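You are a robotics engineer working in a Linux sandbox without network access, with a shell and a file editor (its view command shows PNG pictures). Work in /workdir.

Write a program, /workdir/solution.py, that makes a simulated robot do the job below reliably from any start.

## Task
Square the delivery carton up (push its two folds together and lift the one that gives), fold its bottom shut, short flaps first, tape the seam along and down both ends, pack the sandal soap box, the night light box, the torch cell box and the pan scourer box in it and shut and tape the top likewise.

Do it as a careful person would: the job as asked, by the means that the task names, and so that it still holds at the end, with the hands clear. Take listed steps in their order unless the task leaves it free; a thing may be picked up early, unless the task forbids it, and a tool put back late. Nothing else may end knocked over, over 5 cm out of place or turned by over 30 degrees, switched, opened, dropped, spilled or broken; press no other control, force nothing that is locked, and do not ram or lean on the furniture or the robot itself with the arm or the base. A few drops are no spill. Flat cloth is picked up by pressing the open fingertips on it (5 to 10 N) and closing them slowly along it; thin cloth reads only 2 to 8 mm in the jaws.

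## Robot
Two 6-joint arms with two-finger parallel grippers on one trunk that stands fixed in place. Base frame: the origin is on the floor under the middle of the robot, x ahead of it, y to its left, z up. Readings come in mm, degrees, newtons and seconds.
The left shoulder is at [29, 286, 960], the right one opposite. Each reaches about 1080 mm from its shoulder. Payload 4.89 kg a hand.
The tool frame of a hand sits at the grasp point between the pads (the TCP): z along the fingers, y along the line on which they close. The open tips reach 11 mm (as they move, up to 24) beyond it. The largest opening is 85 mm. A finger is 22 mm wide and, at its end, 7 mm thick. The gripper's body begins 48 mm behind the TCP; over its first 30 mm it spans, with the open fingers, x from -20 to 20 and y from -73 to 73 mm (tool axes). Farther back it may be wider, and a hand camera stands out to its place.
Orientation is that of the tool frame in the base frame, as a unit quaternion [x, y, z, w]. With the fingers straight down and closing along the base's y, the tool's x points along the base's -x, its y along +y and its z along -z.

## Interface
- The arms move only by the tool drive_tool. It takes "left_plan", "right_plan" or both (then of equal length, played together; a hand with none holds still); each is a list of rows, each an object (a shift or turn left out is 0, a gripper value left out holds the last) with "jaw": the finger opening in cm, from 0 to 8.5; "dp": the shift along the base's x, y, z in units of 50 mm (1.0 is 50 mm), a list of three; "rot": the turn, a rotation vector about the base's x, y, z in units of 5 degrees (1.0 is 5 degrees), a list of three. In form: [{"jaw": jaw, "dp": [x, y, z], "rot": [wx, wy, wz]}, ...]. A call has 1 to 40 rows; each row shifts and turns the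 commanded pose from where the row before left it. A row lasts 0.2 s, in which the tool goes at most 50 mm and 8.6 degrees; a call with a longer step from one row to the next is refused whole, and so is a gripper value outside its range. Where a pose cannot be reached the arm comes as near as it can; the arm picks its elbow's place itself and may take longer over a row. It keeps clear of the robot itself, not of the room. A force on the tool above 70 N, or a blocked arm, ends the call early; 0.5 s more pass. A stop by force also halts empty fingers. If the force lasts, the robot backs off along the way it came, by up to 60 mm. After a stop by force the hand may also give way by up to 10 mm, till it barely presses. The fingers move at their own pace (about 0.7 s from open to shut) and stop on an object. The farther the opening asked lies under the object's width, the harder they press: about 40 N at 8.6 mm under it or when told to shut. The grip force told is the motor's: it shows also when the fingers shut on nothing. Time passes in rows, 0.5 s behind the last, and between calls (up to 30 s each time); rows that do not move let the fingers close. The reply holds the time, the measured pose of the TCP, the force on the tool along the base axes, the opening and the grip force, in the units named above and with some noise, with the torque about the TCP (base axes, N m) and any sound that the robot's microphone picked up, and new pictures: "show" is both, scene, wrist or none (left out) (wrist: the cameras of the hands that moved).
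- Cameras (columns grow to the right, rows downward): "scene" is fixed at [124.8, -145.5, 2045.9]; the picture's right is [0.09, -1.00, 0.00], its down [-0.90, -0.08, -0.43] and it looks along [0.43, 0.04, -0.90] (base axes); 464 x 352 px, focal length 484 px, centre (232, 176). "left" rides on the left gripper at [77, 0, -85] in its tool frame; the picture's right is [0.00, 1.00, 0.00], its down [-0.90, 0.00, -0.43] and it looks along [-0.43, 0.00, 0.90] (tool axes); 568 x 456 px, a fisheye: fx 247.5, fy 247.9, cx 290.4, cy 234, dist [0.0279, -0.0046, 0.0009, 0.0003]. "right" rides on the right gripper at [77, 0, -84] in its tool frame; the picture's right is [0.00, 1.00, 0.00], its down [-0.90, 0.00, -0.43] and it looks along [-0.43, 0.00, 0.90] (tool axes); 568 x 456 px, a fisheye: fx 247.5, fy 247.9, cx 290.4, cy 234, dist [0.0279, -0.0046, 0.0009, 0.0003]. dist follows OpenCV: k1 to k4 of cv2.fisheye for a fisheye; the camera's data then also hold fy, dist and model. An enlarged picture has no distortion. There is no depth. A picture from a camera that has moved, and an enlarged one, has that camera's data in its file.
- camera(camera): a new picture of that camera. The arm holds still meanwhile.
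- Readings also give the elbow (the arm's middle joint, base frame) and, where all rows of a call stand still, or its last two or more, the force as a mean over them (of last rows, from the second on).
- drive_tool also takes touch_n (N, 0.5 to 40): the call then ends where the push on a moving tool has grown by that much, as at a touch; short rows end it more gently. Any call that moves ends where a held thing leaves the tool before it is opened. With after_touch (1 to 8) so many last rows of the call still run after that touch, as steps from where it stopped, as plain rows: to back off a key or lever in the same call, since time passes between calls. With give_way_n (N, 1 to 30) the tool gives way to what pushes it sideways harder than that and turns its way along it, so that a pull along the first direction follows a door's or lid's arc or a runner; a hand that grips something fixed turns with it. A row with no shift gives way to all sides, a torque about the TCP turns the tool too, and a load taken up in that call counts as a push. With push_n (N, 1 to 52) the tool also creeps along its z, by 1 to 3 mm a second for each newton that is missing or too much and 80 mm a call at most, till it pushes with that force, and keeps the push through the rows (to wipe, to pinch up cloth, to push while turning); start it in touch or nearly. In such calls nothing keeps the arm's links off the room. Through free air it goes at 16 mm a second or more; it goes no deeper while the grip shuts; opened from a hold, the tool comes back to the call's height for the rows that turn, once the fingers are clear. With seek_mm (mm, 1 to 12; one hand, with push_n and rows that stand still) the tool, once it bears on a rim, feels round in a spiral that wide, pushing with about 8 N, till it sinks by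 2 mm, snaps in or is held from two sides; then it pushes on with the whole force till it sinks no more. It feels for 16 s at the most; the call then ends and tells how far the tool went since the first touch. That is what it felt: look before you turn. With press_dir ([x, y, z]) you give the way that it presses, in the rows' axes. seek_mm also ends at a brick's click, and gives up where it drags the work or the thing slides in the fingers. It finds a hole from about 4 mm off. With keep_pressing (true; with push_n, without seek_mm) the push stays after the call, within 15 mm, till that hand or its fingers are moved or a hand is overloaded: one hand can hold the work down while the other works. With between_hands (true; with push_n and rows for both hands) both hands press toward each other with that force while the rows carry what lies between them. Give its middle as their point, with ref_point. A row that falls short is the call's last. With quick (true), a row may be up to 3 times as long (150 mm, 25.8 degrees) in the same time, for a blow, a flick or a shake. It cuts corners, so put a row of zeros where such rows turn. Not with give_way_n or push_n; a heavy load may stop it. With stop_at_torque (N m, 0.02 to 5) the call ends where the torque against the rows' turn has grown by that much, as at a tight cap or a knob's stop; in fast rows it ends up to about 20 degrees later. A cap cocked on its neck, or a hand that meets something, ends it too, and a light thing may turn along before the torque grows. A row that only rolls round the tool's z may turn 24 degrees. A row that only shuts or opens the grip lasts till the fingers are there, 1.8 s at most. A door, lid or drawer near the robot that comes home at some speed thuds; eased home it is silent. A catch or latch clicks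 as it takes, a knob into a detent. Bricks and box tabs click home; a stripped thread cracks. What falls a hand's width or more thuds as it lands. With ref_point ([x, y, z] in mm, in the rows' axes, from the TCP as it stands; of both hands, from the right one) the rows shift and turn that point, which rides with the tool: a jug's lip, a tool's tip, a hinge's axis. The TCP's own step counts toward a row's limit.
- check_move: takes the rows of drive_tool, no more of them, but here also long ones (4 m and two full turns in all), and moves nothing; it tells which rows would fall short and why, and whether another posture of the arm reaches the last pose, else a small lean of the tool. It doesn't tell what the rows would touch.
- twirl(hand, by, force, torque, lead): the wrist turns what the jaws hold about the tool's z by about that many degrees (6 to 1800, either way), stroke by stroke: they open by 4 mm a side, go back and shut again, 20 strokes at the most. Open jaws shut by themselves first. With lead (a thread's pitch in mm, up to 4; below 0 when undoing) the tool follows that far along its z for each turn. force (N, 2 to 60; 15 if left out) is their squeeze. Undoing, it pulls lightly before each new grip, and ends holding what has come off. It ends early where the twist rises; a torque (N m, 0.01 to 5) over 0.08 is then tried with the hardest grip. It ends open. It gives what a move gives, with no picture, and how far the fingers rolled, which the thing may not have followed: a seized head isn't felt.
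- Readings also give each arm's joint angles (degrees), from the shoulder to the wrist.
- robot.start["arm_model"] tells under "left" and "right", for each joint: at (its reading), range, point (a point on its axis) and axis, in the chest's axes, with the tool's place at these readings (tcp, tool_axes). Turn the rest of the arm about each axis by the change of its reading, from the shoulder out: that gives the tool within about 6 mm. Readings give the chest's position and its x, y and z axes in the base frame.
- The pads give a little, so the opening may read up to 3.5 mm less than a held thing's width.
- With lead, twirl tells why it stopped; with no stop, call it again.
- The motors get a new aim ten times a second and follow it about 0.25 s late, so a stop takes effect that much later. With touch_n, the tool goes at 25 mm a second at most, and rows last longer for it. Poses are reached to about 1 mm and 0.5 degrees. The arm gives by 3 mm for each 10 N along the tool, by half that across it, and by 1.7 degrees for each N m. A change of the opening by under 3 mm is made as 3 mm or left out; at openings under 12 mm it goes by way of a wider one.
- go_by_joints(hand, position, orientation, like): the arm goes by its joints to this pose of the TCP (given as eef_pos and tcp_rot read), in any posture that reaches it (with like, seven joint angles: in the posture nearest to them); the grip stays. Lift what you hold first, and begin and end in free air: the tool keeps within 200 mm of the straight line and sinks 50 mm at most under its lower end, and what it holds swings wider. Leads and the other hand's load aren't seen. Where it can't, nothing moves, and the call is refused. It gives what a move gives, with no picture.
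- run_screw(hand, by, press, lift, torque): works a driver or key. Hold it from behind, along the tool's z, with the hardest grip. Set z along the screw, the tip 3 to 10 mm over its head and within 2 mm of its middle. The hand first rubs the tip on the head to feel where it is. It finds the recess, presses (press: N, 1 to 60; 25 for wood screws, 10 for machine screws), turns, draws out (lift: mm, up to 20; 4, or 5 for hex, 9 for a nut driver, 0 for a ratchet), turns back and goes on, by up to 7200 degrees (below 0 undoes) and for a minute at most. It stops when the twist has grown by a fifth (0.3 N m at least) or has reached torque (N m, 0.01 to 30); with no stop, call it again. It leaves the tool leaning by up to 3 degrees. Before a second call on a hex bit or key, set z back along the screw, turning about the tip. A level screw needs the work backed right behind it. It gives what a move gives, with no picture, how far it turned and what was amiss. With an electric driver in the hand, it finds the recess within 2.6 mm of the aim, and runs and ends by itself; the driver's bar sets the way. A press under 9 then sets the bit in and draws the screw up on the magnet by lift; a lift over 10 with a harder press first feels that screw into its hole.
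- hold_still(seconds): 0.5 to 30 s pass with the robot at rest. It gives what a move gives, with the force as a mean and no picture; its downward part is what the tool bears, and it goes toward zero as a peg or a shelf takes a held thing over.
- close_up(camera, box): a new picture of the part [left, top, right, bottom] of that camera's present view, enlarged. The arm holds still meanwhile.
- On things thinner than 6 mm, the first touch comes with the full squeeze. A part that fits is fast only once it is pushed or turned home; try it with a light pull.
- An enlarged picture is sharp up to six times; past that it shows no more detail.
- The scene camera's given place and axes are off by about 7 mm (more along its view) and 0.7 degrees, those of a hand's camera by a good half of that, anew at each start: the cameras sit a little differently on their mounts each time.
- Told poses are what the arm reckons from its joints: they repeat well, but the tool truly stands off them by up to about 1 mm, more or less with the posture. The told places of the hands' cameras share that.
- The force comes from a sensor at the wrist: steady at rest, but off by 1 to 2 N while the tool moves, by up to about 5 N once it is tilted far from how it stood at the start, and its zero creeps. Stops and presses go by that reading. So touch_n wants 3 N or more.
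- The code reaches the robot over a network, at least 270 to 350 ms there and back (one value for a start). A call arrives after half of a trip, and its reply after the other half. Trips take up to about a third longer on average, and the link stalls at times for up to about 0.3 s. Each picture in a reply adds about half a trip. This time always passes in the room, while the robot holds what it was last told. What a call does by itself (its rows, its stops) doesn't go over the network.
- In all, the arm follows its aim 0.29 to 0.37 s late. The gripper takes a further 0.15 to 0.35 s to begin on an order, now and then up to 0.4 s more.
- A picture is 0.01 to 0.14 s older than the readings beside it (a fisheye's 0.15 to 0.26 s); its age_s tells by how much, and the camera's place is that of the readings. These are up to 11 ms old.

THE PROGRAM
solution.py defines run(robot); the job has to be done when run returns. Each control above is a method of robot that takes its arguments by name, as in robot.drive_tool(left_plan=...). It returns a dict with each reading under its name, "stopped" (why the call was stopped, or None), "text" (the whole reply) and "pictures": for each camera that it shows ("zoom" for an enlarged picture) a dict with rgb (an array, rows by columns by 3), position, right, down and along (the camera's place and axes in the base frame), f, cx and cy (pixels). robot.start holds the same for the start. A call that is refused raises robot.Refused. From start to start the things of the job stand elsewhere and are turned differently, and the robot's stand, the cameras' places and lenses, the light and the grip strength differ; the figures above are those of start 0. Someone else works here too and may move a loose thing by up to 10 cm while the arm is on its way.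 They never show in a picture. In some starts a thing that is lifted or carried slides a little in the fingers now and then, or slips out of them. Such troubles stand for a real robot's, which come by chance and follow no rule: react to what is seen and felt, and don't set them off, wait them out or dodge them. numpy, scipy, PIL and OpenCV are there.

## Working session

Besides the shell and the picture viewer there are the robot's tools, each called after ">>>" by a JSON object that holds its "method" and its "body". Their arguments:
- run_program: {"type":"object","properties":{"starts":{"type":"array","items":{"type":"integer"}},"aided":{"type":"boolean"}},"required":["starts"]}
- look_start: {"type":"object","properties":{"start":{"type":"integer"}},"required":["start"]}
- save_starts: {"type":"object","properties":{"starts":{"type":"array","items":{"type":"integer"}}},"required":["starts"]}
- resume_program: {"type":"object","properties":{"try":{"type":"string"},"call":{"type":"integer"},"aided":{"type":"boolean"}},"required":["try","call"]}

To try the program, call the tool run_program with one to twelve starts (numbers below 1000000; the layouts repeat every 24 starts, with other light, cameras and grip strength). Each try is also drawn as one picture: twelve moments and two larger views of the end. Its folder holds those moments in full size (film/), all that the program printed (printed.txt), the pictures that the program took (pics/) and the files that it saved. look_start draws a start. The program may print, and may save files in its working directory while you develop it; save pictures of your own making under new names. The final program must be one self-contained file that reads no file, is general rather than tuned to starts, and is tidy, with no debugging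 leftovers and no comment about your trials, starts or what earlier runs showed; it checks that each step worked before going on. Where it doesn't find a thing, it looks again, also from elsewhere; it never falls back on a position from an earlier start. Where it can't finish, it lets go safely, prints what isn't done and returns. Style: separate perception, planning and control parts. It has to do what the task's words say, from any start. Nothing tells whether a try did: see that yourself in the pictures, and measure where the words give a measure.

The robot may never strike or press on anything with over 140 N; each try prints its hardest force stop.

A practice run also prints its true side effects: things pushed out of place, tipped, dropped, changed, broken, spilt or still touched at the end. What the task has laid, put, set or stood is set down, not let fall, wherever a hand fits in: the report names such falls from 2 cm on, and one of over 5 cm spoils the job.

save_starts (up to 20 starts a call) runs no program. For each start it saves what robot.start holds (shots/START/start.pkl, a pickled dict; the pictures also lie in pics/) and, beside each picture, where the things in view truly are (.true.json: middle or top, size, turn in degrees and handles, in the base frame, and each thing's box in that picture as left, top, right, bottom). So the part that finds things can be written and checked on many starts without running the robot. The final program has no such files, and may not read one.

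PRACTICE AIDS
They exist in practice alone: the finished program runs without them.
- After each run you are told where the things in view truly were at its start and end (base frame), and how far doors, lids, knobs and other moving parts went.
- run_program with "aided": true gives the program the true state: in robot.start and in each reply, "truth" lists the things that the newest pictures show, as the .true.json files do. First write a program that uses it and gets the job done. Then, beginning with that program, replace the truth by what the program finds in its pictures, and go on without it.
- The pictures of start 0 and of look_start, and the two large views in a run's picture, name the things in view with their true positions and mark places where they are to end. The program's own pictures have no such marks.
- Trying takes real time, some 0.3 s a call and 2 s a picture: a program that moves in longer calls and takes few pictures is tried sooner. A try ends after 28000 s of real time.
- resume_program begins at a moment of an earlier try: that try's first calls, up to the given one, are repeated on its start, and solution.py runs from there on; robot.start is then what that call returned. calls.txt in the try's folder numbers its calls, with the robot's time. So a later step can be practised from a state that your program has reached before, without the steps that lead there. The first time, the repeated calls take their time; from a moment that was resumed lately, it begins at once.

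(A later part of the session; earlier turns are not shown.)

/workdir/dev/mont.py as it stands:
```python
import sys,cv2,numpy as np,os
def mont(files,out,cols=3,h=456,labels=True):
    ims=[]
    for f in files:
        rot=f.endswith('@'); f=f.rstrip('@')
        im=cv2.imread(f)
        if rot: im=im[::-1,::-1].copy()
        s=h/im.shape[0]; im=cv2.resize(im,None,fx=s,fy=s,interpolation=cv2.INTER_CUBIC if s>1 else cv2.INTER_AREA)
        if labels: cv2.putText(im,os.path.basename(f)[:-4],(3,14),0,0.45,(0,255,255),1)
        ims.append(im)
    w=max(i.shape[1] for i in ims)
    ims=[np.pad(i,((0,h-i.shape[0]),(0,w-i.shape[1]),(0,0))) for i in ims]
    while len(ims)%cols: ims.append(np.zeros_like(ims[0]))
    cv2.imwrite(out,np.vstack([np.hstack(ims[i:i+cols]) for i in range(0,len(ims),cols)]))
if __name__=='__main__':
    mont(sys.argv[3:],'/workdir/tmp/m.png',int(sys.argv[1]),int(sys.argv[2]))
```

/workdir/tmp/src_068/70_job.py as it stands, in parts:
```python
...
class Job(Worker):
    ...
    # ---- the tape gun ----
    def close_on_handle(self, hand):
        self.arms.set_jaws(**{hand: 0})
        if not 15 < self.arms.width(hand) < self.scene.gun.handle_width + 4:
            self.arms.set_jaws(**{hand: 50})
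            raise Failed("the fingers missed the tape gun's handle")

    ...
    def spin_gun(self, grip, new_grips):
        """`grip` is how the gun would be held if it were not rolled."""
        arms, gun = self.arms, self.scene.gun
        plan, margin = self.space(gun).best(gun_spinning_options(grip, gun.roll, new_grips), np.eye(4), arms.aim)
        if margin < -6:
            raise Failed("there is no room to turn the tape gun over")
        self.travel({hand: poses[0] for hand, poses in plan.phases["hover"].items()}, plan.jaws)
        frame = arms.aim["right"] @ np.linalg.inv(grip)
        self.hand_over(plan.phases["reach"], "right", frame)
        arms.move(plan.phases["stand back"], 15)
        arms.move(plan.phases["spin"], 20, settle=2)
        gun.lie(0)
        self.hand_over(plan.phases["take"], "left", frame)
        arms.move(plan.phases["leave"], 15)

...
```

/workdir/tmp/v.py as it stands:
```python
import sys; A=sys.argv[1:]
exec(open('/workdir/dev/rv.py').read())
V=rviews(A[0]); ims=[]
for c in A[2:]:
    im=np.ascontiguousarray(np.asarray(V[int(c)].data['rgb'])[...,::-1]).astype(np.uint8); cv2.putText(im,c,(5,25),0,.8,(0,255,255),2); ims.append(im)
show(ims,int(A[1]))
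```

```bash
cd /workdir; sed -n '/^GUN_HEIGHT/,$p' src/30_shapes.py; sed -n '/^# ---- .*gun/,/^def roller_track/p' src/50_manoeuvres.py | head -110; sed -n 40,64p src/45_scene.py; ls runs/069_start5010/film; grep -n "296\|295" runs/069_start5010/calls.txt | cut -c1-200
```

```text
GUN_HEIGHT, GUN_WEIGHT = 29.0, 3.7
GUN_HUB, GUN_ROLLER = np.array([130.4, 25.8, GUN_HEIGHT]), np.array([234.0, -35.0, 27.5])
ROLLER_RADIUS = 12.0
# After a fall it may lie rolled about its handle by one of these angles; ON_NOSE, its handle stands up in the air.
ON_NOSE = -90
GUN_POSTURES = {roll: shift(height * Z) @ turn(-pitch * Y) @ turn(roll * X) @ shift(-GUN_HEIGHT * Z)
                for roll, height, pitch in ((0, GUN_HEIGHT, 0), (90, 19, 8.5), (180, 22.5, 3), (270, 33, 20.3),
                                            (ON_NOSE, 167, -48.7))}


def cuboid(xs, ys, zs):
    return grid(xs, ys, zs)


def disc(x, y, radius, zs):
    rim = heading(np.arange(0, 360, 18)) * radius + [x, y, 0]
    return np.vstack([rim + z * Z for z in zs])


def panel(start, end, across):
    """A piece of card between two points, reaching `across` (a vector) to both sides."""
    face = unit(np.cross(np.subtract(end, start), across)) * CARD / 2
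    return np.array([np.add(p, a * across + b * face) for p in (start, end) for a in (-1, 1) for b in (-1, 1)])


def tube_shape(angle):
    """The carton with all flaps straight, lying on a long wall, its short walls at `angle`."""
    opened = min(1.0, sind(angle) * 2)
    half, lift = 110 + 2 * opened, Z * 2 * (1 - opened)
    rise = (150 + 3 * opened) * (X * cosd(angle) + Z * sind(angle)) + 2 * lift
    a, b = Z * CARD / 2 - half * X, Z * CARD / 2 + half * X
    solids = []
    for start, end, drop in ((a, b, 0), (a + rise, b + rise, 0),
                             (a + lift, a + rise, SHORT_DROP), (b, b + rise - lift, SHORT_DROP)):
        inset = unit(end - start) * (3.5 + 1.8 * opened)
        solids += [panel(start, end, HALF_WALL * Y), panel(start + inset, end - inset, (HALF_WALL + FLAP - drop) * Y)]
    return solids


def standing_shape(rim, short_a, short_b, long_a, long_b):
    """The carton upright, its four upper flaps folded inward by these angles."""
    u, v, foot = HALF_LENGTH + CARD / 2, HALF_WIDTH + CARD / 2, rim - 2 * HALF_WALL
    flap_u, flap_v = HALF_LENGTH - 5.3, HALF_WIDTH - 5.3
    solids = [cuboid((-u, u), (-v, v), (foot, rim)), cuboid((-flap_u, flap_u), (-v, v), (0, foot + 1)),
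              cuboid((-u, u), (-flap_v, flap_v), (SHORT_DROP, foot + 5))]
    for inward, angle in ((X, short_a), (-X, short_b), (Y, long_a), (-Y, long_b)):
        is_short = inward[0] != 0
        hinge = -inward * [HALF_LENGTH, HALF_WIDTH, 0] + Z * (rim - SHORT_DROP * is_short)
        across = np.cross(Z, inward) * (flap_v if is_short else flap_u)
        solids.append(panel(hinge, hinge + FLAP * (Z * cosd(angle) + inward * sind(angle)), across))
    return solids


def lying_shape(open_side):
    """The carton on a long wall with one end shut, the open end toward y * open_side."""
    pose = shift(Z * (HALF_WIDTH + CARD / 2)) @ turn(-90 * open_side * X) @ shift(-Z * (RIM_ON_BOTTOM - HALF_WALL))
    return [apply(pose, solid) for solid in standing_shape(RIM_ON_BOTTOM, 0, 0, 0, 0)]


def goods_shape(goods):
    length, width, height = goods.size
    return [cuboid((-length / 2, length / 2), (-width / 2, width / 2), (TRAY_FLOOR, TRAY_FLOOR + height))]


def leaflet_face(across, up):
    """Points on the leaflet's leaning face: `across` in mm, `up` as a share of its height."""
    return np.array([(x, -96 + 151 * t, 265 * t) for x in across for t in up])


# The table, and in its frame the wall behind it with the shelf.
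TABLE_HALF = np.array([350.0, 600.0])
WALL_AND_SHELF = [cuboid((335, 650), (-1500, 1500), (-700, 1500)), cuboid((130, 650), (-750, 750), (640, 1500))]
TRAY = [cuboid((-80, 80), (-160, 160), (0, 14))]
LEAFLET = [np.vstack([cuboid((-210, 210), (-96, 96), (0,)), leaflet_face((-210, 210), (1,)),
                      cuboid((-210, 210), (96,), (265,))])]
GUN_HANDLE, TAPE_ROLL = cuboid((-56, 69.5), (-8.8, 8.8), (16, 42)), disc(*GUN_HUB[:2], 52, (4, 54))
GUN_RED = [GUN_HANDLE, disc(*GUN_HUB[:2], 36.8, (52.4, 54.4))]
GUN_LOOKS = [("red", GUN_RED), ("roll", [TAPE_ROLL] + GUN_RED)]
# Where it lies rolled over, its plate hides most of the roll.
ROLLED_GUN_LOOKS = [("red", [GUN_HANDLE]), ("roll", [TAPE_ROLL[TAPE_ROLL[:, 1] > 35], GUN_HANDLE])]
GUN_BALLS = np.array([(-40, 0, 29, 20), (0, 0, 29, 20), (60, 0, 29, 20), (130, 26, 29, 59), (185, -12, 27, 36),
                      (228, -32, 27, 31)], float)
GUN_BULK = [cuboid((-58, 80), (-12, 12), (0, 46)), cuboid((76, 184), (-30, 79), (0, 58)),
            cuboid((180, 247), (-48, 20), (0, 55))]
# ---- the tape gun ----
START_LEAN, END_LEAN = 4.0, 52.0
TAIL = 45.0  # how far the tape runs down an end wall: not quite to its middle, where the other seam's tape ends
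BLADE_LEAN = 42.0  # at which the blade meets the far wall
CUT_TIPS = (0, 4, 8, 12, 16)  # by which the gun is tipped on from there
Leg = namedtuple("Leg", "points normals leans forces")


def gun_grip(tilt, along=44):
    """The tool's pose in the gun's frame when it holds the handle, `tilt` off the handle's line."""
    return pose_of([along, 0, GUN_HEIGHT + 3], X * sind(tilt) + Z * cosd(tilt), X * cosd(tilt) - Z * sind(tilt))


TAPING_GRIP = gun_grip(45)
DROOPED_GRIP = shift([2, 0, -3]) @ gun_grip(42.5)  # what the gun's weight makes of it
FETCHING_GRIPS = [gun_grip(tilt, 28) for tilt in (45, 52, 65, 80, 100)]  # clear of the plate


def load_of(balls, grip):
    """Balls of a thing's frame in the frame of the tool that holds it at `grip`."""
    return np.column_stack([apply(np.linalg.inv(grip), balls[:, :3]), balls[:, 3]])


def keeps_off(gun, poses, balls):
    """Whether balls of the tool's frame keep clear of the gun, as it lies, at all these poses."""
    apart = np.linalg.norm(apply(poses, balls[:, :3])[..., None, :] - gun.balls[:, :3], axis=-1)
    return (apart > balls[:, 3:] + gun.balls[:, 3]).all()


def gun_handling_options(grips, frame=np.eye(4)):
    return [Manoeuvre({"hover": dict(right=frame @ moved([grip], [-25, 0, 85])),
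                       "reach": dict(right=frame @ moved([grip], 40 * Z, 0 * Z)),
                       "lift": dict(right=moved([frame @ grip], 110 * Z))}, dict(right=50)) for grip in grips]


GUN_PICKING = gun_handling_options([TAPING_GRIP])


def gun_fetching_options(gun, grips):
    """A gun on its nose is taken from its hub's side, any other from above; the higher its nose, the farther back."""
    frame = gun.lying if gun.roll == ON_NOSE else shift(-30 * gun.lying[2, 0] * X)
    return gun_handling_options([grip for grip in grips if keeps_off(gun, frame @ grip, PALM)], frame)


def gun_spinning_options(grip, roll, new_grips):
    """In the base frame: the left hand takes the hanging gun by its handle's end, undoes its `roll` and gives it back."""
    end, back = pose_of([-36, 0, GUN_HEIGHT], -Z, X)[None], shift(-75 * Z)
    spun = end @ turn(-roll * Z)
    options = []
    points, spins = grid((420, 540), (0, 130), (1080, 1160)), (-roll, 360 - roll)
    for point, lean, azimuth, spin, new_grip in itertools.product(points, (0, 20), (-120, -150), spins, new_grips):
        frame = pose_of(point, leaning(lean, -Y), heading(azimuth) + Z * sind(lean))
        phases = {"hover": dict(left=end @ back, right=grip[None]), "reach": dict(left=end),
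                  "stand back": dict(right=np.array([grip, new_grip]) @ back),
                  "spin": dict(left=end @ np.array([turn(angle * Z) for angle in np.linspace(0, spin, 5)])),
                  "take": dict(right=new_grip[None]), "leave": dict(left=spun @ back)}
        options.append(Manoeuvre({name: {hand: frame @ poses for hand, poses in phase.items()}
                                  for name, phase in phases.items()}, dict(left=50, right=50),
                                 swept=apply(frame, grid((80, 160, 250), (-90, 0, 90), (-60, 30, 120)))))
    return options


def trail(gun, frames):
    return apply(frames, np.vstack(gun.solids()) * (X + Y) - ROOT * Z).reshape(-1, 3)


def gun_sliding_options(gun, target):
    """The gun is slid to `target`. Where room is short it is taken steeply, from ahead or by its handle's end."""
    frames, options = np.array([blend(np.eye(4), target, t) for t in np.linspace(0, 1, 9)]), []
    for along, tilt, cost in ((28, 45, 0), (28, 80, 0), (28, 105, 18), (-30, 45, 25), (-30, 80, 25), (-35, 28, 28)):
        for taking in gun_fetching_options(gun, [gun_grip(tilt, along) @ turn(180 * (tilt > 90) * Z)]):
            hover, reach = taking.phases["hover"], taking.phases["reach"]
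            phases = {"hover": hover, "reach": reach, "slide": dict(right=frames @ reach["right"][-1]),
                      "leave": dict(right=target @ hover["right"])}
            options.append(taking._replace(phases=phases, swept=trail(gun, frames[2:]), cost=cost))
    return options


def gun_raking_options(gun, azimuth):
    """Where the handle is out of reach, the fingers go down behind the tape roll, or on it, and draw it toward `azimuth`."""
    options, hub = [], apply(gun.lying, GUN_HUB)
    stands = [*itertools.product((65, 85, 105), (85, 50), (30, 45)), *itertools.product([0], [0], (30, 50, 65))]
    for veer, (behind, jaw, lean), twist, far in itertools.product((0, 25, -25, 50, -50), stands, (12, -12), (135, 70)):
        way = heading(azimuth + veer)
        points = hub * [1, 1, 1.25 if behind else 1.8] - behind * way + Z * column([90, 45, 0])
        lowering = fingertip(points, leaning(lean, -way), -way, jaw) @ turn(twist * Z)
        drawn = moved(lowering, (max(behind - 55, 0) + far) * way)
        phases = {"hover": lowering[:1], "lower": lowering, "rake": drawn,
                  "leave": moved(drawn, 15 * Z - 30 * way, 100 * Z - 30 * way)}
        if keeps_off(gun, lowering, hand_balls(jaw) if behind else PALM):
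            options.append(Manoeuvre({name: dict(right=poses) for name, poses in phases.items()}, dict(right=jaw),
                                     swept=trail(gun, shift(way * column(np.linspace(45, far, 3)))),
                                     cost=abs(veer) / 10 + 4 * (far < 100) + 8 * (not behind)))
    return options


def roller_track(rim):

    def lie(self, roll):
        length, *section = self.material.size
        width, height = section[::-1] if roll else section
        self.roll, self.goods = roll, self.material._replace(size=(length, width, height))
        self.balls = np.array([(x * (length - section[0]) / 2, 0, height / 2, 0.62 * section[0]) for x in (-1, 0, 1)])
        self.become([(self.material, goods_shape(self.goods))])


class Gun(Thing):
    rolls = tuple(GUN_POSTURES)

    def __init__(self):
        super().__init__("tape gun", size=200, period=360)
        self.lie(0)

    def lie(self, roll):
        self.roll, self.lying = roll, GUN_POSTURES[roll]
        self.handle_width = 34 if roll in (90, 270) else 22  # as the jaws read it
        self.bulk = [apply(self.lying, solid) for solid in GUN_BULK]
        self.balls = np.column_stack([apply(self.lying, GUN_BALLS[:, :3]), GUN_BALLS[:, 3]])
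        looks = ROLLED_GUN_LOOKS if roll else GUN_LOOKS
        self.become([(material, [apply(self.lying, solid) for solid in solids]) for material, solids in looks])


00_0s.png
01_42s.png
02_74s.png
03_146s.png
04_190s.png
05_281s.png
06_349s.png
07_505s.png
08_631s.png
09_872s.png
10_1028s.png
11_1146s.png
295:295 992.4 s drive_tool
296:296 994.8 s drive_tool
```

```bash
cd /workdir; for f in $(grep -l "spin_gun" runs/0[4-6]*/log.txt); do echo "#### $f"; grep -B7 -A1 "spin_gun" $f | grep "close_on_handle\|hand_over\|fetch_gun\|rediscover" | sed 's/  */ /g' | awk '{printf "%s | ", $0} END {print ""}' | sed -E 's/ t[0-9]+ / /g; s/:[0-9]+ r[0-9]+//g; s/[LR]\[[^]]*\]//g; s/close_on_handle/CL/g; s/hand_over/HO/g' | cut -c1-330; done 2>&1 | tail -70
```

```text
#### runs/046_start43/log.txt
 124 fetch_gun  F[ 0. 0. -4.] w22/42  |  127 HO  F[ 0.6 1.1 -0.4] w50/0  |  128 HO  F[-0.1 0.9 -0.1] w22/43  |  132 HO  F[1.4 0.6 0.2] w50/0  |  133 HO  F[0.6 0.4 0.8] w22/43  | 
#### runs/048_start37/log.txt
 125 fetch_gun  F[ 0.3 1.5 -2.8] w34/38  |  128 HO  F[-0.1 -1.6 -0.2] w50/0  |  129 HO  F[ 0.7 -2.2 -0.2] w34/38  |  133 HO  F[0.9 2.1 2.2] w50/0  |  134 HO  F[1. 1.3 2.7] w23/38  | 
#### runs/048_start51/log.txt
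 190 fetch_gun  F[ 0.2 -0.5 -5.3] w22/21  |  193 HO  F[ 0.3 -0.1 0.7] w50/0  |  194 HO  F[0.4 0.7 1.2] w22/21  |  198 HO  F[-1. -0.5 -2.8] w50/0  |  199 HO  F[-3.5 0.6 -2.5] w22/20  | 
#### runs/049_start27/log.txt
 190 fetch_gun  F[-0.1 0.1 -5. ] w22/36  |  193 HO  F[0.2 1. 1. ] w50/0  |  194 HO  F[0.1 2.1 0.6] w22/36  |  198 HO  F[-1.3 -0.6 -0.2] w50/0  |  199 HO  F[-1.1 2.7 1.4] w22/36  | 
#### runs/050_start32/log.txt
 130 fetch_gun  F[ 0.3 -0.4 -4.2] w22/29  |  133 HO  F[0.7 0.1 1.7] w50/0  |  134 HO  F[ 2.2 -1.3 1.9] w22/29  |  138 HO  F[ 1.1 1.4 -1.5] w50/0  |  139 HO  F[ 0.3 1.5 -1.2] w22/28  | 
#### runs/052_start79/log.txt
 339 fetch_gun  F[-1.4 0.8 -5.2] w22/43  |  342 HO  F[-0.7 0.5 0.3] w50/0  |  343 HO  F[-1.5 1.7 0.9] w22/43  |  347 HO  F[-2.2 0.8 -1.7] w50/0  |  348 HO  F[-1.7 0.8 -1.6] w22/42  | 
#### runs/059_start33/log.txt
 184 fetch_gun  F[-0.4 0. -4.4] w34/29  |  187 HO  F[ 0.4 -0.3 1.5] w50/0  |  188 HO  F[ 1.5 -2.6 3. ] w34/30  |  193 HO  F[-0.4 -0.9 -2.2] w50/0  |  194 HO  F[-0.1 -2. -1.8] w22/30  | 
#### runs/060_start95/log.txt
 298 fetch_gun  F[-0.7 1.7 -4.4] w34/33  |  301 HO  F[ 0.2 1. -0.2] w50/0  |  302 HO  F[-1. 0.8 1.2] w34/33  |  306 HO  F[-0.9 2.1 1.2] w50/0  |  307 HO  F[0. 1.4 1.9] w22/33  | 
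#### runs/061_start116/log.txt
 396 fetch_gun  F[-0.8 0.5 -4.5] w33/31  |  399 HO  F[0. 1.6 1.4] w50/0  |  400 HO  F[0.6 1. 1.6] w34/33  |  405 HO  F[-0.7 0. 0.2] w50/0  |  406 HO  F[ 2.4 -1.8 -0.2] w22/33  | 
#### runs/062_start73/log.txt
 102 fetch_gun  F[ 0.1 0.9 -4.6] w34/42  |  105 HO  F[0.4 0.2 1.3] w50/0  |  106 HO  F[ 1.7 -2.7 1.4] w34/41  |  111 HO  F[-0.4 -0.4 -0.2] w50/0  |  112 HO  F[-0.6 -0.2 0.7] w22/42  | 
#### runs/062_start74/log.txt
 187 fetch_gun  F[-1.5 0.7 -5.1] w34/27  |  190 HO  F[0.5 0.5 1. ] w50/0  |  191 HO  F[ 0.6 -0.8 1. ] w34/28  |  196 HO  F[ 0. 1.2 -0.9] w50/0  |  197 HO  F[ 0.7 0.4 -0.9] w22/27  | 
#### runs/062_start80/log.txt
 101 fetch_gun  F[-3.9 -0.3 -4.4] w34/34  |  104 HO  F[ 1.5 -0.2 -0.8] w50/0  |  105 HO  F[ 1.4 -0.5 -1. ] w34/34  |  110 HO  F[-4.3 -1.5 0.6] w50/0  |  111 HO  F[-4.5 -2.5 0.9] w22/34  | 
#### runs/062_start83/log.txt
 141 fetch_gun  F[-0.3 -0.3 -4.7] w34/31  |  144 HO  F[-0.5 -1.2 1.3] w50/0  |  145 HO  F[ 0.1 -2.5 1.3] w34/31  |  150 HO  F[-2.5 -1.7 0.5] w50/0  |  151 HO  F[-0.8 -3.9 1.6] w22/31  |  206 fetch_gun  F[-0.9 -0.2 -4.4] w34/31  |  209 HO  F[-0.2 -0.7 1.1] w50/0  |  210 HO  F[ 0.9 -2. 2. ] w34/31  |  215 HO  F[-2.2 -1.4 1. ] w50/
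#### runs/062_start92/log.txt
 152 fetch_gun  F[-0.1 -1.5 -3. ] w34/25  |  155 HO  F[ 1. -0.1 0.5] w50/0  |  156 HO  F[0.4 0.6 0.3] w34/25  |  161 HO  F[-0.4 -2.1 1.7] w50/0  |  162 HO  F[-3.2 2.6 2. ] w22/25  | 
#### runs/062_start95/log.txt
 276 fetch_gun  F[-0.4 1.9 -4.4] w34/34  |  280 HO  F[-0.2 0.9 -0.7] w50/0  |  281 HO  F[-1.3 2. 0.2] w34/34  |  286 HO  F[-1.1 2. 0.9] w50/0  |  287 HO  F[-3.3 4.7 0.6] w23/34  | 
#### runs/064_start81/log.txt
 127 fetch_gun  F[-0.2 -0.7 -3.9] w22/34  |  130 HO  F[0.3 0.4 0.3] w50/0  |  131 HO  F[0.6 1. 0.6] w22/34  |  135 HO  F[-0.4 -0.4 -0.2] w50/0  |  136 HO  F[-2. -0.3 0.2] w22/33  | 
#### runs/066_start78/log.txt
 150 fetch_gun  F[-0.3 -0.9 -4.4] w34/36  |  153 HO  F[-0.7 0. 0.6] w50/0  |  154 HO  F[ 1.3 -1.5 1.5] w34/36  |  159 HO  F[-0.3 -1.3 0.3] w50/0  |  160 HO  F[ 3.3 -3.5 1.2] w22/36  | 
#### runs/066_start84/log.txt
 218 fetch_gun  F[ 0.2 0.3 -4.9] w34/29  |  221 HO  F[0.4 0.2 0.8] w50/0  |  222 HO  F[ 0.6 -0.2 0.8] w34/28  |  227 HO  F[ 1.6 -0.7 -0.9] w50/0  |  228 HO  F[ 4.3 -2.8 -1.1] w22/28  |  275 fetch_gun  F[-0.3 -0.6 -4.5] w22/29  |  278 HO  F[1.3 0.2 0.4] w50/0  |  279 HO  F[ 1.7 -0.3 0.8] w22/29  |  284 HO  F[ 1.3 -1.2 -0.6] w50/0
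#### runs/066_start86/log.txt
 425 fetch_gun  F[ 0.3 0.2 -3.8] w22/37  |  428 HO  F[-1.3 0.7 1.3] w50/0  |  429 HO  F[ 0.3 -1.3 3.6] w22/37  |  434 HO  F[ 3.4 1.3 -0.3] w50/0  |  435 HO  F[ 1.6 4.3 -0.8] w22/37  | 
#### runs/066_start87/log.txt
 109 fetch_gun  F[ 0.7 -0.4 -4.5] w34/37  |  112 HO  F[-0.2 -0.1 -1.3] w50/0  |  113 HO  F[-3.1 1.9 -1.2] w34/37  |  118 HO  F[-0.3 -0.9 1.2] w50/0  |  119 HO  F[-0.5 -1.5 0.6] w23/38  |  168 fetch_gun  F[ 0.3 -0.3 -5.2] w22/38  |  171 HO  F[ 0.7 -0.3 0.5] w50/0  |  172 HO  F[-1.2 1.1 1.2] w22/38  |  176 HO  F[-1. -1.1 1. ] w50/
#### runs/066_start89/log.txt
 201 fetch_gun  F[ 1.2 -1.3 -4.1] w34/32  |  204 HO  F[-0.6 -0.7 0.7] w50/0  |  205 HO  F[-0.8 0.9 1. ] w34/31  |  210 HO  F[ 0.6 -0.6 1. ] w50/0  |  211 HO  F[ 0.9 -1.5 0.9] w22/30  | 
#### runs/066_start90/log.txt
 101 fetch_gun  F[ 0.3 0.8 -4.9] w34/37  |  104 HO  F[-0.1 0. 1. ] w50/0  |  105 HO  F[ 1.2 -0.8 2. ] w34/38  |  110 HO  F[-0.3 1.2 0.8] w50/0  |  111 HO  F[0. 0.6 2. ] w22/38  | 
#### runs/066_start93/log.txt
 124 fetch_gun  F[ 2.2 -1.5 -8.2] w34/22  |  127 HO  F[-1.1 -1.3 1. ] w50/0  |  128 HO  F[-0.5 -3.1 1.3] w34/23  |  133 HO  F[-2.8 1.2 -3.1] w51/2  |  134 HO  F[-5.4 0.6 -3.6] w23/23  | 
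#### runs/067_start120/log.txt
 116 fetch_gun  F[ 0. 0.3 -4. ] w22/42  |  119 HO  F[0.5 0.3 0.3] w50/0  |  120 HO  F[ 2.8 -1.4 0.7] w22/42  |  125 HO  F[-1.4 -0.7 2.4] w50/0  |  126 HO  F[-3.6 1.8 2. ] w22/42  | 
#### runs/067_start121/log.txt
 145 fetch_gun  F[ 1.7 1.7 -5.9] w34/25  |  148 HO  F[ 0.4 -0.2 -0.5] w50/0  |  149 HO  F[ 2.3 -1.1 1.3] w34/26  |  154 HO  F[1.8 1.2 7.6] w50/0  |  155 HO  F[-2.1 3.9 7. ] w23/26  | 
#### runs/067_start133/log.txt
 193 fetch_gun  F[ 0.6 -0.9 -4.5] w22/33  |  196 HO  F[-0.7 -0.3 2. ] w50/0  |  197 HO  F[ 0.3 -2. 2.5] w22/33  |  202 HO  F[-6.1 -2.4 -1.2] w56/3  |  203 HO  F[-5.1 -7.6 0.4] w34/15  | 
#### runs/069_start137/log.txt
 124 CL  F[-1.2 -0.4 -1.7] w34/33  |  125 fetch_gun  F[-0.2 -0.4 -6.8] w34/33  |  128 HO  F[ 0.1 -0.4 0.5] w50/0  |  129 CL  F[-0.9 0.2 0.1] w34/32  |  134 HO  F[-1.9 -2.3 -2.6] w50/0  |  135 CL  F[-1.3 -4.3 -2.6] w22/33  | 
#### runs/069_start5010/log.txt
 286 CL  F[-1.6 0.3 -0.7] w34/22  |  287 fetch_gun  F[-1.6 0.4 -5.9] w34/22  |  290 HO  F[-0.8 0.7 0.1] w50/0  |  291 CL  F[-0.5 -0.2 0.4] w34/22  |  295 HO  F[-5.3 -0.7 -0.4] w50/0  | 
```

```bash
cd /workdir; python3 tmp/v.py 069_start5010 3 280 282 284; cp tmp/m.png tmp/m1.png; python3 dev/mont.py 2 480 runs/069_start5010/film/10_1028s.png runs/069_start5010/film/11_1146s.png; ls -la tmp/m.png; sed -n 1,60p dev/tail.py
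```

```text
-rw-r--r-- 1 agent agent 649881 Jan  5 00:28 tmp/m.png


# ---------------- DEV TAIL ----------------
import json, time, traceback, pickle
np.set_printoptions(precision=1, suppress=True, linewidth=220)
RESUME = None
STOP_AFTER = None
_print = print
_log = None
def log(*a):
    global _log
    if _log is None: _log = open('log.txt', 'w')
    _log.write(' '.join(str(x) for x in a) + '\n'); _log.flush()
def print(*a):
    log('PRINT', *a); _print(*[str(x)[:160] for x in a])
class Proxy:
    def __init__(s, r):
        s.r, s.start, s.Refused, s.n, s.t, s.truth = r, r.start, r.Refused, (RESUME or {}).get('call', 0), 0, {}
    def __getattr__(s, name):
        def call(**kw):
            st = [f.name for f in traceback.extract_stack()[:-1]]
            where = [f for f in traceback.extract_stack()[:-1] if f.name not in ('move', '_drive', 'nudge', 'glide', 'picture', 'look', '<listcomp>', 'set_jaws', 'wait', 'roll', 'press_down')][-1]
            try: rep = getattr(s.r, name)(**kw)
            except s.Refused as e:
                log('  REFUSED', name, e); raise
            s.n += 1
            for t in rep.get('truth') or []: s.truth[t['name']] = t
            if name in ('camera', 'close_up'):
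                log(f'  {s.n} cam {kw["camera"]}'); return rep
            s.t = rep['time_s']
            hands = [h for h in HANDS if f'{h}_plan' in kw] or HANDS
            n = len(kw.get('left_plan') or kw.get('right_plan') or [])
            heard = re.findall(r'heard:.*', rep['text']) + re.findall(r'.*leant.*', rep['text'])
            log(f'  {s.n} t{s.t:.0f} {where.name}:{where.lineno} r{n}', *[f"{h[0].upper()}{np.array(rep[h + '_eef_pos'])} F{np.array(rep[h + '_ft_force'])} w{rep[h + '_width']:.0f}/{rep[h + '_finger_force']:.0f}" for h in hands], *heard, (rep['stopped'] or '')[:70], *re.findall(r'out of reach.*', rep['text']))
            if heard or rep['stopped']: open('texts.txt', 'a').write(f'--- {s.n} {[k for k in rep if not k.startswith(HANDS)]}\n{rep["text"]}\n')
            return rep
        return call
TN = {'carton': 'delivery carton', 'tape gun': 'red tape gun', 'tray': 'picking tray', 'leaflet': 'carton leaflet'}
def _truth(name):
    t = ROBOT.truth.get(TN.get(name, name))
    if t is None: return ''
    return 'TRUE %s' % np.array([*(t['handles'][0] if name == 'tape gun' else t.get('centre', t.get('top'))), t['yaw']])
def _wrap(cls, name, after):
    old = getattr(cls, name)
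    def new(self, *a, **k):
        r = old(self, *a, **k); after(self, r, *a); return r
    setattr(cls, name, new)
_wrap(Scene, '_locate', lambda s, r, th, v: log(f'    locate {th.name} {r[0].values} share {r[0].share:.2f} moved {r[1]:.1f} spread {r[0].spread}', _truth(th.name)))
_wrap(Scene, 'confirm', lambda s, r, th, v: log(f'    confirm {r} {th.place} {th.form}'))
_wrap(Scene, 'discover', lambda s, r, th, *a: log(f'    discover {th.name} {r} {th.place}', _truth(th.name)))
_wrap(Scene, 'correct_height', lambda s, r, *a: log(f'    height {s.height:.1f}', *[f'\n      {t.name} {t.place} {_truth(t.name)}' for t in s.things()]))
_wrap(Worker, 'find_place', lambda s, r, th, *a: log(f'    place for {th.name} {r}'))
_wrap(Roller, '_drive', lambda s, r, leg, *a: log(f'      roller at {leg[0][-1]} lean {leg[2][-1, 0]:.0f} want {leg[3][-1, 0]} felt {r[0]:.1f} offset {s.offset}'))
_gih = gun_in_hand
def gun_in_hand(views, tool, grip):
    g = _gih(views, tool, grip)
    log('    in hand gun', None if g is None else difference(grip, g))
    t = ROBOT.truth.get('red tape gun')
    if t and g is not None: log('      handle seen', (tool @ np.linalg.inv(g) @ [0, 0, GUN_HEIGHT, 1])[:3], 'true', t['handles'][0])
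    return g
```

View /workdir/tmp/m1.png

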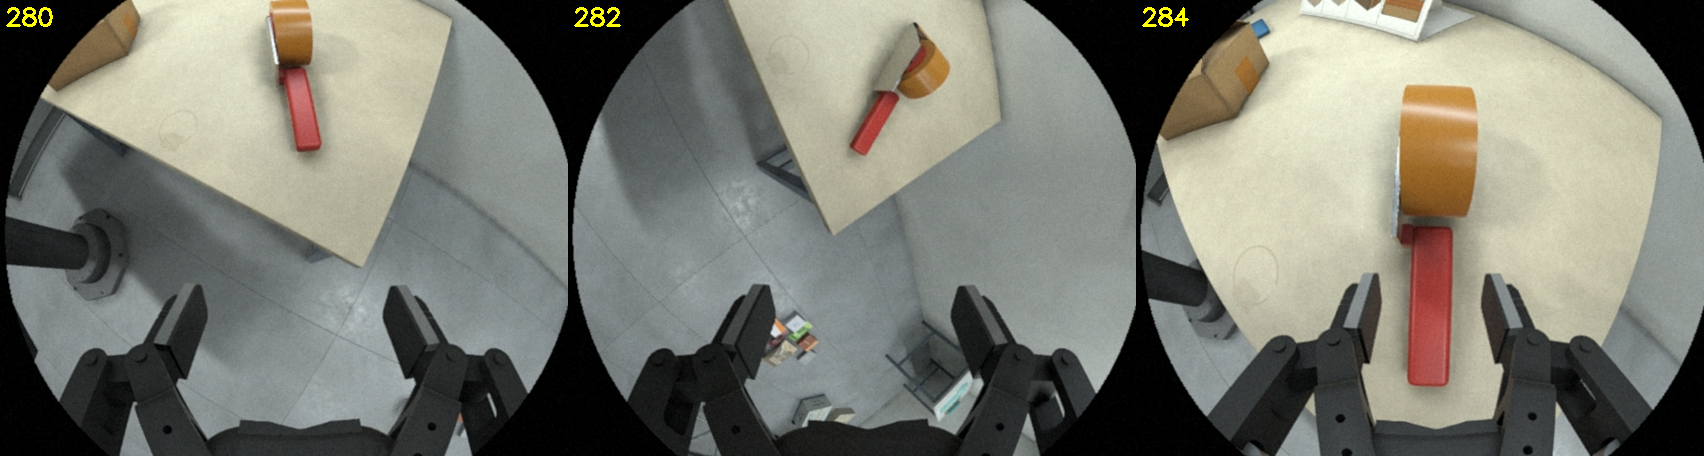

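View /workdir/tmp/m.png

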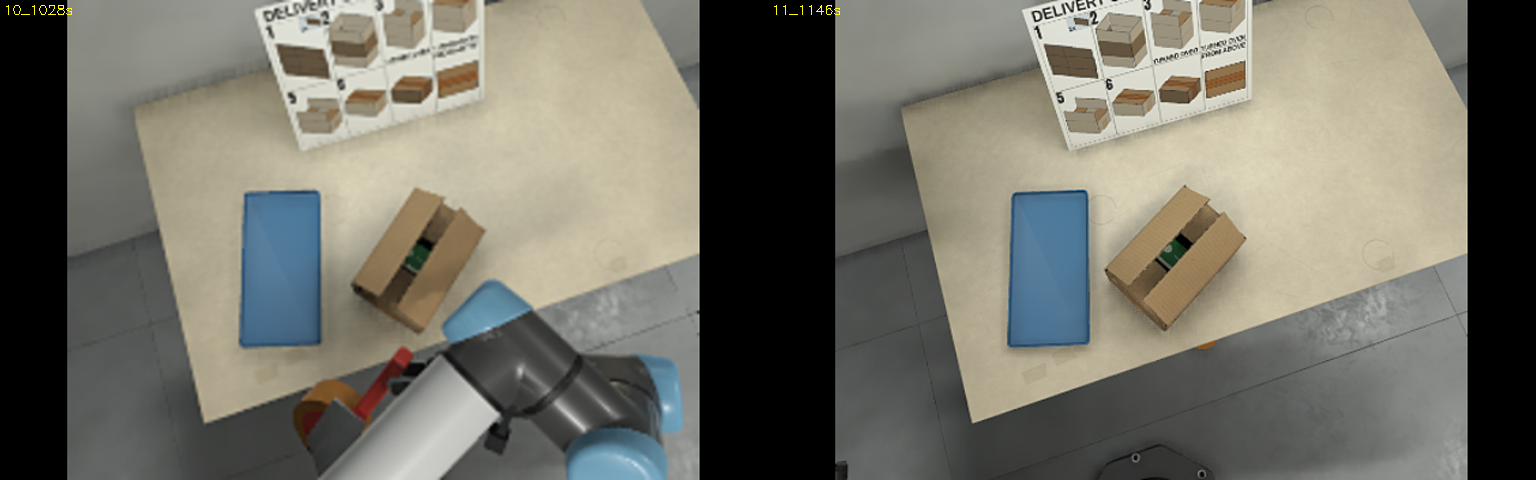

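```bash
cd /workdir; cat src/55_planner.py; cat dev/drops3.py; sed -n 60,120p dev/tail.py
```

```text
# ======================================================================================
# Planning: clearances, the choice of manoeuvres and places, and routes through free air
# ======================================================================================
AMPLE, SCANT = 25.0, 8.0
DETOURS = np.array([(0, 0, 70), (0, 0, 160), (-130, 0, 50)])
LOADED_DETOURS = grid((0, 70, 140), [0], (-40, 20, 80))
Roadmap = namedtuple("Roadmap", "ends moves lengths remaining")
REST = {"left": pose_of([430, 330, 1180], -X, -Z), "right": pose_of([430, -560, 1180], -X, -Z)}


class Obstacles:
    """Convex solids as their faces' planes."""

    def __init__(self, solids):
        faces = [np.unique(ConvexHull(solid).equations.round(3), axis=0) for solid in solids]
        most = max(map(len, faces), default=1)
        no_face = np.array([[0, 0, 0, -999]] * most)
        padded = [np.vstack([f, no_face[len(f):]]) for f in faces + [-no_face[:1]]]
        self.planes = np.array(padded, np.float32)

    def _beyond(self, centres):
        beyond = centres.astype(np.float32) @ self.planes[..., :3].reshape(-1, 3).T + self.planes[..., 3].ravel()
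        return beyond.reshape(*centres.shape[:-1], *self.planes.shape[:2])

    def gaps(self, centres, radii=0.0):
        """The gaps of balls [..., n, 3] to the solids; on the safe side by their edges."""
        return self._beyond(centres).max(-1).min(-1) - radii

    def true_gaps(self, centres, radii):
        """The same without that reserve, where all solids are blocks."""
        return np.linalg.norm(np.maximum(self._beyond(centres), 0), axis=-1).min(-1) - radii

    def gap(self, centres, radii=0.0):
        return self.gaps(centres, radii).min(-1)


class Space:
    """The room as it is believed to be. `handled` may be touched by the hands; `absent` is not there."""

    def __init__(self, scene, handled=None, reserved=(), absent=()):
        def rooted(solid):
            return np.vstack([solid, solid[solid[:, 2] < scene.height + 1] - 2 * ROOT * Z])

        solids = [apply(scene.pose(thing), solid)
                  for thing in scene.things() if thing not in (handled, *absent) for solid in thing.solids()]
        self.scene, self.idle = scene, {hand: arm_body(hand, REST[hand], 85) for hand in HANDS}
        self.handled = Obstacles(handled.solids() if handled else [])  # in its own frame
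        self.others = Obstacles(map(rooted, solids + list(reserved)))

    def gaps(self, body, touching=False):
        """The gaps of an arm's balls to the other things and the table, which the fingers may be `touching`."""
        radii = outer_radii(body)
        gaps = body.centres[..., 2] - radii - self.scene.height
        if touching:
            gaps[..., FINGERS.start:] = np.inf
        gaps = np.minimum(gaps, self.others.gaps(body.centres, radii))
        gaps[..., :2] = self.others.true_gaps(body.centres[..., :2, :], radii[:2])  # the shoulder has no way round things
        return gaps

    def margin(self, body, touching=False, snug=0):
        gaps = self.gaps(body, touching)
        gaps[..., FINGERS] += snug
        return np.minimum(body.room, gaps.min(-1))

    def margins(self, manoeuvre, frames):
        """How much room a manoeuvre leaves when the handled thing lies in each of the frames [n, 4, 4]."""
        keys = {hand: [] for hand in manoeuvre.jaws}
        for phase, share in itertools.product(manoeuvre.phases.values(), (0, 0.35, 0.7, 1)):
            if share == 1 or max(map(len, phase.values())) > (3 if share else 1):
                for hand, poses in keys.items():
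                    poses.append(phase[hand][round(share * (len(phase[hand]) - 1))] if hand in phase else poses[-1])
        bodies = [arm_body(hand, frames[:, None] @ np.array(poses), manoeuvre.jaws[hand], manoeuvre.loads.get(hand))
                  for hand, poses in keys.items()]
        margins = [self.margin(body, True, manoeuvre.snug).min(-1) for body in bodies]
        margins += [self.handled.true_gaps(apply(np.linalg.inv(frames)[:, None], body.centres[..., ARM, :]),
                                           outer_radii(body)[ARM]).min((1, 2)) for body in bodies]
        margins += [180 - abs(np.diff(body.joints, axis=-2)).max((-1, -2), initial=0) for body in bodies]
        idle = [self.idle[hand] for hand in HANDS if hand not in keys]
        margins.append(arms_gap(*bodies, *idle, manoeuvre.slack).min(-1))
        if manoeuvre.swept is not None:
            margins.append(self.others.gap(apply(frames, manoeuvre.swept)) + 10)
        for hand, poses in manoeuvre.phases.get("carry", {}).items():
            way, half_size = manoeuvre.borne
            margins.append(links_gap(hand, frames[:, None] @ poses, frames[:, None] @ way, half_size).min(-1))
        return np.minimum.reduce(margins)

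    def best(self, options, frame, now=None, whim=0):
        """The roomiest option, carried into the base frame, and its margin. Of equals, the one nearest to `now`.

        Options that leave up to `whim` less room get a chance too.
        """
        def effort(option):
            hover = option.phases["hover"]
            return sum(abs(inverse_kinematics(hand, frame @ hover[hand][0])[0] - inverse_kinematics(hand, now[hand])[0]).max()
                       for hand in hover) if now else 0

        margins = [self.margins(option, frame[None])[0] for option in options]
        merits = [min(margin, AMPLE) + min(margin, SCANT) - option.cost - 0.03 * effort(option)
                  - k * min(0.15, 5 / len(options)) for k, (margin, option) in enumerate(zip(margins, options))]
        k = np.argmax(merits + np.random.default_rng(whim).uniform(0, whim, len(options)))
        phases = {name: {hand: frame @ poses for hand, poses in phase.items()} for name, phase in options[k].phases.items()}
        return options[k]._replace(phases=phases), margins[k]

    def paired(self, steps, frame):
        """Two-handed options, made of the roomiest of each hand's."""
        tops = [sorted(options, key=lambda option: option.cost - min(self.margins(option, frame[None])[0], AMPLE))[:2]
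                for options in steps]
        return [joined(*pair) for pair in itertools.product(*tops)]

    def room_for(self, steps, frame):
        margins = [[self.margins(option, frame[None])[0] for option in options] for options in steps]
        return min((max(of_step, default=-math.inf) for of_step in margins), default=math.inf)

    def ranked_places(self, places, solids, steps, gap):
        """Of `places`, listed by preference, those where a shape stands free and all steps can be done, best first.

        A step is a list of options. Yields places with their margins.
        """
        outline_points = np.vstack([np.vstack(solids)]
                                   + [(solid + np.roll(solid, k, 0)) / 2 for solid in solids for k in (1, 2, 4)])
        frames = planar(places, self.scene.height)
        footing = AMPLE + np.minimum(self.scene.room_on_table(apply(frames, np.vstack(solids))).min(-1) - 5, 0) / 2.5
        places, frames, footing = (values[footing > 0] for values in (places, frames, footing))
        later = []
        for first in range(0, len(places), 150):
            chunk = slice(first, first + 150)
            margins = np.minimum(self.others.gap(apply(frames[chunk], outline_points)) - gap + AMPLE / 2, footing[chunk])
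            for options in steps:
                reached = np.full(len(margins), -999.0)
                for option in options:
                    wanting = (margins > 0) & (reached < margins)
                    if wanting.any():
                        reached[wanting] = np.maximum(reached[wanting], self.margins(option, frames[chunk][wanting]))
                margins = np.minimum(margins, reached)
            yield from ((place, margin) for place, margin in zip(places[chunk], margins) if margin >= AMPLE)
            later += [(place, margin) for place, margin in zip(places[chunk], margins) if 0 < margin < AMPLE]
        yield from sorted(later, key=lambda entry: -entry[1])

    def route(self, starts, goals, jaws, loads, still):
        """Both hands' poses along a way, by the joints, from `starts` to `goals` that keeps clear of everything.

        The hands named in `still` make no detours. Loads are kept low and well within the table's edges.
        """
        random = np.random.default_rng(0)
        for scattered, gap in ((0, 25 if loads else 15), (5, 15), (12, 15), (12, 9), (12, 4)):
            detours = np.vstack([DETOURS, random.normal([-50, 0, 60], 110, (scattered, 3))])
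            way = common_way(*(self._roadmap(hand, starts[hand], goals[hand], jaws[hand], loads.get(hand),
                                             None if hand in still else detours, gap) for hand in HANDS), gap)
            if way:
                return way
        raise Failed("there is no clear way for the arms")

    def _peril(self, points):
        """Roughly, the chance that what falls from these points tumbles off the table."""
        tumble = 0.7 * np.maximum(points[..., 2] - self.scene.height, 1)
        return 1 / (1 + (np.maximum(self.scene.room_on_table(points), 0) / tumble) ** 3)

    def _roadmap(self, hand, start, goal, jaw, load, detours, gap):
        """An arm's clear moves between stations; the first two stations are its start and its goal."""
        ends = arm_body(hand, np.array([start, goal]), jaw, load)
        stations = ends.joints
        if detours is not None:
            poses = [REST[hand][None], shift(detours) @ start, shift(detours) @ goal]
            if load is not None:
                poses += [shift(LOADED_DETOURS) @ blend(start, goal, t) for t in (0.15, 0.5, 0.85)]
            others = arm_body(hand, np.vstack(poses), jaw, load)
            stations = np.vstack([stations, others.joints[self.margin(others) > 0]])
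        first, second = np.triu_indices(len(stations))
        t = np.linspace(0, 1, 25)[:, None]
        poses = forward_kinematics(hand, (1 - t) * stations[first, None] + t * stations[second, None])[0]
        body = arm_body(hand, poses, jaw, load)
        wanted = wanted_gaps(gap, body.centres, ends.centres, self.margin(ends))
        clear = ((self.gaps(body) >= wanted).all(-1) & (body.room >= wanted.max(-1))).all(-1)
        steps = np.linalg.norm(np.diff(body.centres, axis=1), axis=-1).max(-1)
        if load is not None:
            steps *= 1 + 10 * self._peril(body.centres[:, 1:, -len(load):].mean(-2))
        travels = steps.sum(-1)
        moves, lengths = {}, np.full((len(stations),) * 2, np.inf)
        for k in np.flatnonzero(clear):
            for key, order in (((first[k], second[k]), 1), ((second[k], first[k]), -1)):
                moves[key], lengths[key] = (poses[k, ::order], body._replace(centres=body.centres[k, ::order])), travels[k]
        remaining = lengths[:, 1]
        for _ in stations:
            remaining = (lengths + remaining).min(-1)
        return Roadmap(ends, moves, lengths, remaining)


def wanted_gaps(gap, centres, end_centres, end_gaps):
    """The gaps that balls [..., n, 3] should keep along a way. Near its two ends they may be as small as the least there."""
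    away = np.linalg.norm(centres[..., None, :, :] - end_centres, axis=-1)
    return np.minimum(gap, (end_gaps[:, None] - 4 + 0.08 * away).min(-2))


def common_way(left, right, gap):
    """The shortest way through both arms' roadmaps on which they keep clear of each other, or None."""
    end_centres, end_gaps = np.hstack([left.ends.centres, right.ends.centres]), arms_gap(left.ends, right.ends)
    queue, reached = [(0, 0, ((0, 0), (0, 0)))], set()
    for _ in range(6000):
        if not queue:
            break
        _, cost, way = heapq.heappop(queue)
        (i, j), (k, m) = way[-2:]
        if (k, m) in reached:
            continue
        a, b = left.moves[i, k][1], right.moves[j, m][1]
        if (arms_gap(a, b) < wanted_gaps(gap, np.hstack([a.centres, b.centres]), end_centres, end_gaps).max(-1)).any():
            continue
        if (k, m) == (1, 1):
            return {hand: np.vstack([roadmap.moves[key][0] for key in zip(stations[1:], stations[2:])])
                    for hand, roadmap, stations in zip(HANDS, (left, right), zip(*way))}
        reached.add((k, m))
        costs = cost + 40 + left.lengths[k][:, None] + right.lengths[m]
        totals = costs + left.remaining[:, None] + right.remaining
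        for station in map(tuple, np.argwhere(np.isfinite(totals)).tolist()):
            if station not in reached:
                heapq.heappush(queue, (totals[station], costs[station], way + (station,)))
    return None


def overhead_way(starts, goals):
    """The direct way by the joints, for hands that are high above everything."""
    t = np.linspace(0, 1, 49)[:, None]
    return {hand: forward_kinematics(hand, (1 - t) * inverse_kinematics(hand, starts[hand])[0]
                                     + t * inverse_kinematics(hand, goals[hand])[0])[0] for hand in HANDS}


def places_near(place, reach, step, yaws, pivot=0.0):
    """Places about `place`, the nearest first. `pivot` is the shape's middle along its x."""
    steps = np.arange(-reach, reach + 1, step)
    offsets = grid(steps, steps, np.asarray(yaws) - place[2])
    offsets = offsets[np.argsort(np.linalg.norm(offsets * [1, 1, 2], axis=1), kind="stable")]
    return place + offsets + pivot * (heading(place[2]) - heading(place[2] + offsets[:, 2]))


# fault injection: several drops of the gun in travel, each followed by its recovery
DROP = {'at': None}
_drv = Arms._drive
def _drive(self, rows, touch):
    if DROP['at'] is not None and 'right' in rows and 'right' in self.carrying:
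        n = len(rows['right'])
        if DROP['at'] >= n: DROP['at'] -= n
        else:
            r = DROP['at']; DROP['at'] = None; w = self.width('right') + 8
            part = {h: p[:r + 4] for h, p in rows.items()}
            part['right'] = [dict(row, jaw=w / 10) if k >= r else row for k, row in enumerate(part['right'])]
            _drv(self, part, None); log('    INJECTED DROP', r, n)
            for j in (w, 0): self.reply = self.robot.drive_tool(right_plan=[{'jaw': j / 10}] * 2)
            self.forget_aims()
            return f'stopped in row {r + 1} (right hand): the held thing left the tool'
    return _drv(self, rows, touch)
Arms._drive = _drive
_steps0 = _steps
def _steps(job):
    rnd = np.random.default_rng(int(abs(sum(ROBOT.start['chest position']) + job.arms.aim['left'][0, 3]) * 1000) + 1)
    def dropping():
        done = []
        def step():
            job.ready_gun()
            if done: return
            job.bring(taping_steps(job.rim)); job.travel({}); job.pick_gun()
            plan = job.choose(job.scene.carton, tape_start_options(job.rim, job.held['right'].grip))
            done.append(1); back = rnd.random() < 0.3
            if not back: DROP['at'] = int(rnd.integers(8, 36))
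            job.travel({h: p[0] for h, p in plan.phases['hover'].items()}, plan.jaws)
            DROP['at'] = int(rnd.integers(8, 30))
            job.put_gun()
        return step
    S = _steps0(job)
    return S[:5] + [(f'drop {k}', dropping()) for k in range(DROPS)] + S[5:6]
DROPS = 3
    return g
_wrap(Scene, 'rediscover', lambda s, r, th, *a: log(f'    rediscover {th.name} {r} {th.place}', th.roll, getattr(th, 'goods', ''), _truth(th.name)))
_wrap(Scene, 'glance', lambda s, r, things, *a: r and log('    GLANCE', *[f'{t.name} {t.place} {_truth(t.name)}' for t in things]))
def _kind(c):
    sh = c.parts[0][1]
    return 'tube' if sh is tube_shape else 'standing' if callable(sh) else 'flat' if len(sh) == 8 else 'lying'
def _state(job):
    sc = job.scene; L = lambda v: None if v is None else np.asarray(v).tolist()
    return dict(order=2, call=ROBOT.n, height=sc.height, table=L(sc.table.place), kind=_kind(sc.carton),
                things=[[L(t.place), L(t.form), L(t.play)] for t in (sc.carton, sc.gun, sc.tray, sc.leaflet, *sc.boxes)],
                cams={k: [L(c.mount), L(c.table_hue)] for k, c in job.cameras.items()}, jaw=job.arms.jaw, aim={h: L(a) for h, a in job.arms.aim.items()},
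                reserved={k: L(v) for k, v in job.reserved.items()}, home=L(job.gun_home),
                attrs={k: v for k, v in vars(job).items() if isinstance(v, (int, float, str, bool))})
def _table(t):
    if len(t) == 3: return np.array(t)
    P, half = map(np.array, t)
    if half[0] > half[1]: P, half = P @ turn(-90 * Z), half[::-1]
    return place_of(P @ shift((min(half[0], 700 - half[0]) - 350) * X))
def _restore(job, S):
    sc = job.scene; sc.height = S['height']; sc.table.place = _table(S['table']); vars(job).update(S['attrs'])
    sc.carton.parts = [('card', {'tube': tube_shape, 'standing': functools.partial(standing_shape, job.rim), 'flat': tube_shape(FLAT), 'lying': lying_shape(1)}[S['kind']])]
    if 'order' not in S: S['things'][5:7] = S['things'][6:4:-1]
    for t, (p, f, pl) in zip((sc.carton, sc.gun, sc.tray, sc.leaflet, *sc.boxes), S['things']):
        t.place, t.form, t.play = None if p is None else np.array(p), np.array(f), np.array(pl)
    for k, (m, h) in S['cams'].items(): job.cameras[k].mount, job.cameras[k].table_hue = np.array(m), np.array(h)
    job.gun_home = None if S.get('home') is None else np.array(S['home'])
    job.arms.jaw.update(S['jaw']); job.reserved = {k: np.array(v) for k, v in S['reserved'].items()}
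class Done(Exception): pass
_steps = Job.steps
def _dev_steps(job):
    states, out = {}, []
    if RESUME: _restore(job, RESUME)
    def wrapped(k, name, step):
        def go():
            states.setdefault(k, _state(job)); json.dump(states, open('state.json', 'w'))
            if STOP_AFTER is not None and k > STOP_AFTER: raise Done
            log(f'== {k} {name} (call {ROBOT.n}, t {ROBOT.t:.0f})')
            step()
        return go
    return [(n, wrapped(k, n, s)) for k, (n, s) in enumerate(_steps(job))][RESUME['step'] if RESUME else 0:]
Job.steps = _dev_steps
_run = run
def run(robot):
    global ROBOT
    ROBOT = Proxy(robot)
    try: _run(ROBOT)
    except Done: log('STOPPED')
    except Exception: log(traceback.format_exc()); _print('CRASH', traceback.format_exc()[-300:])
```

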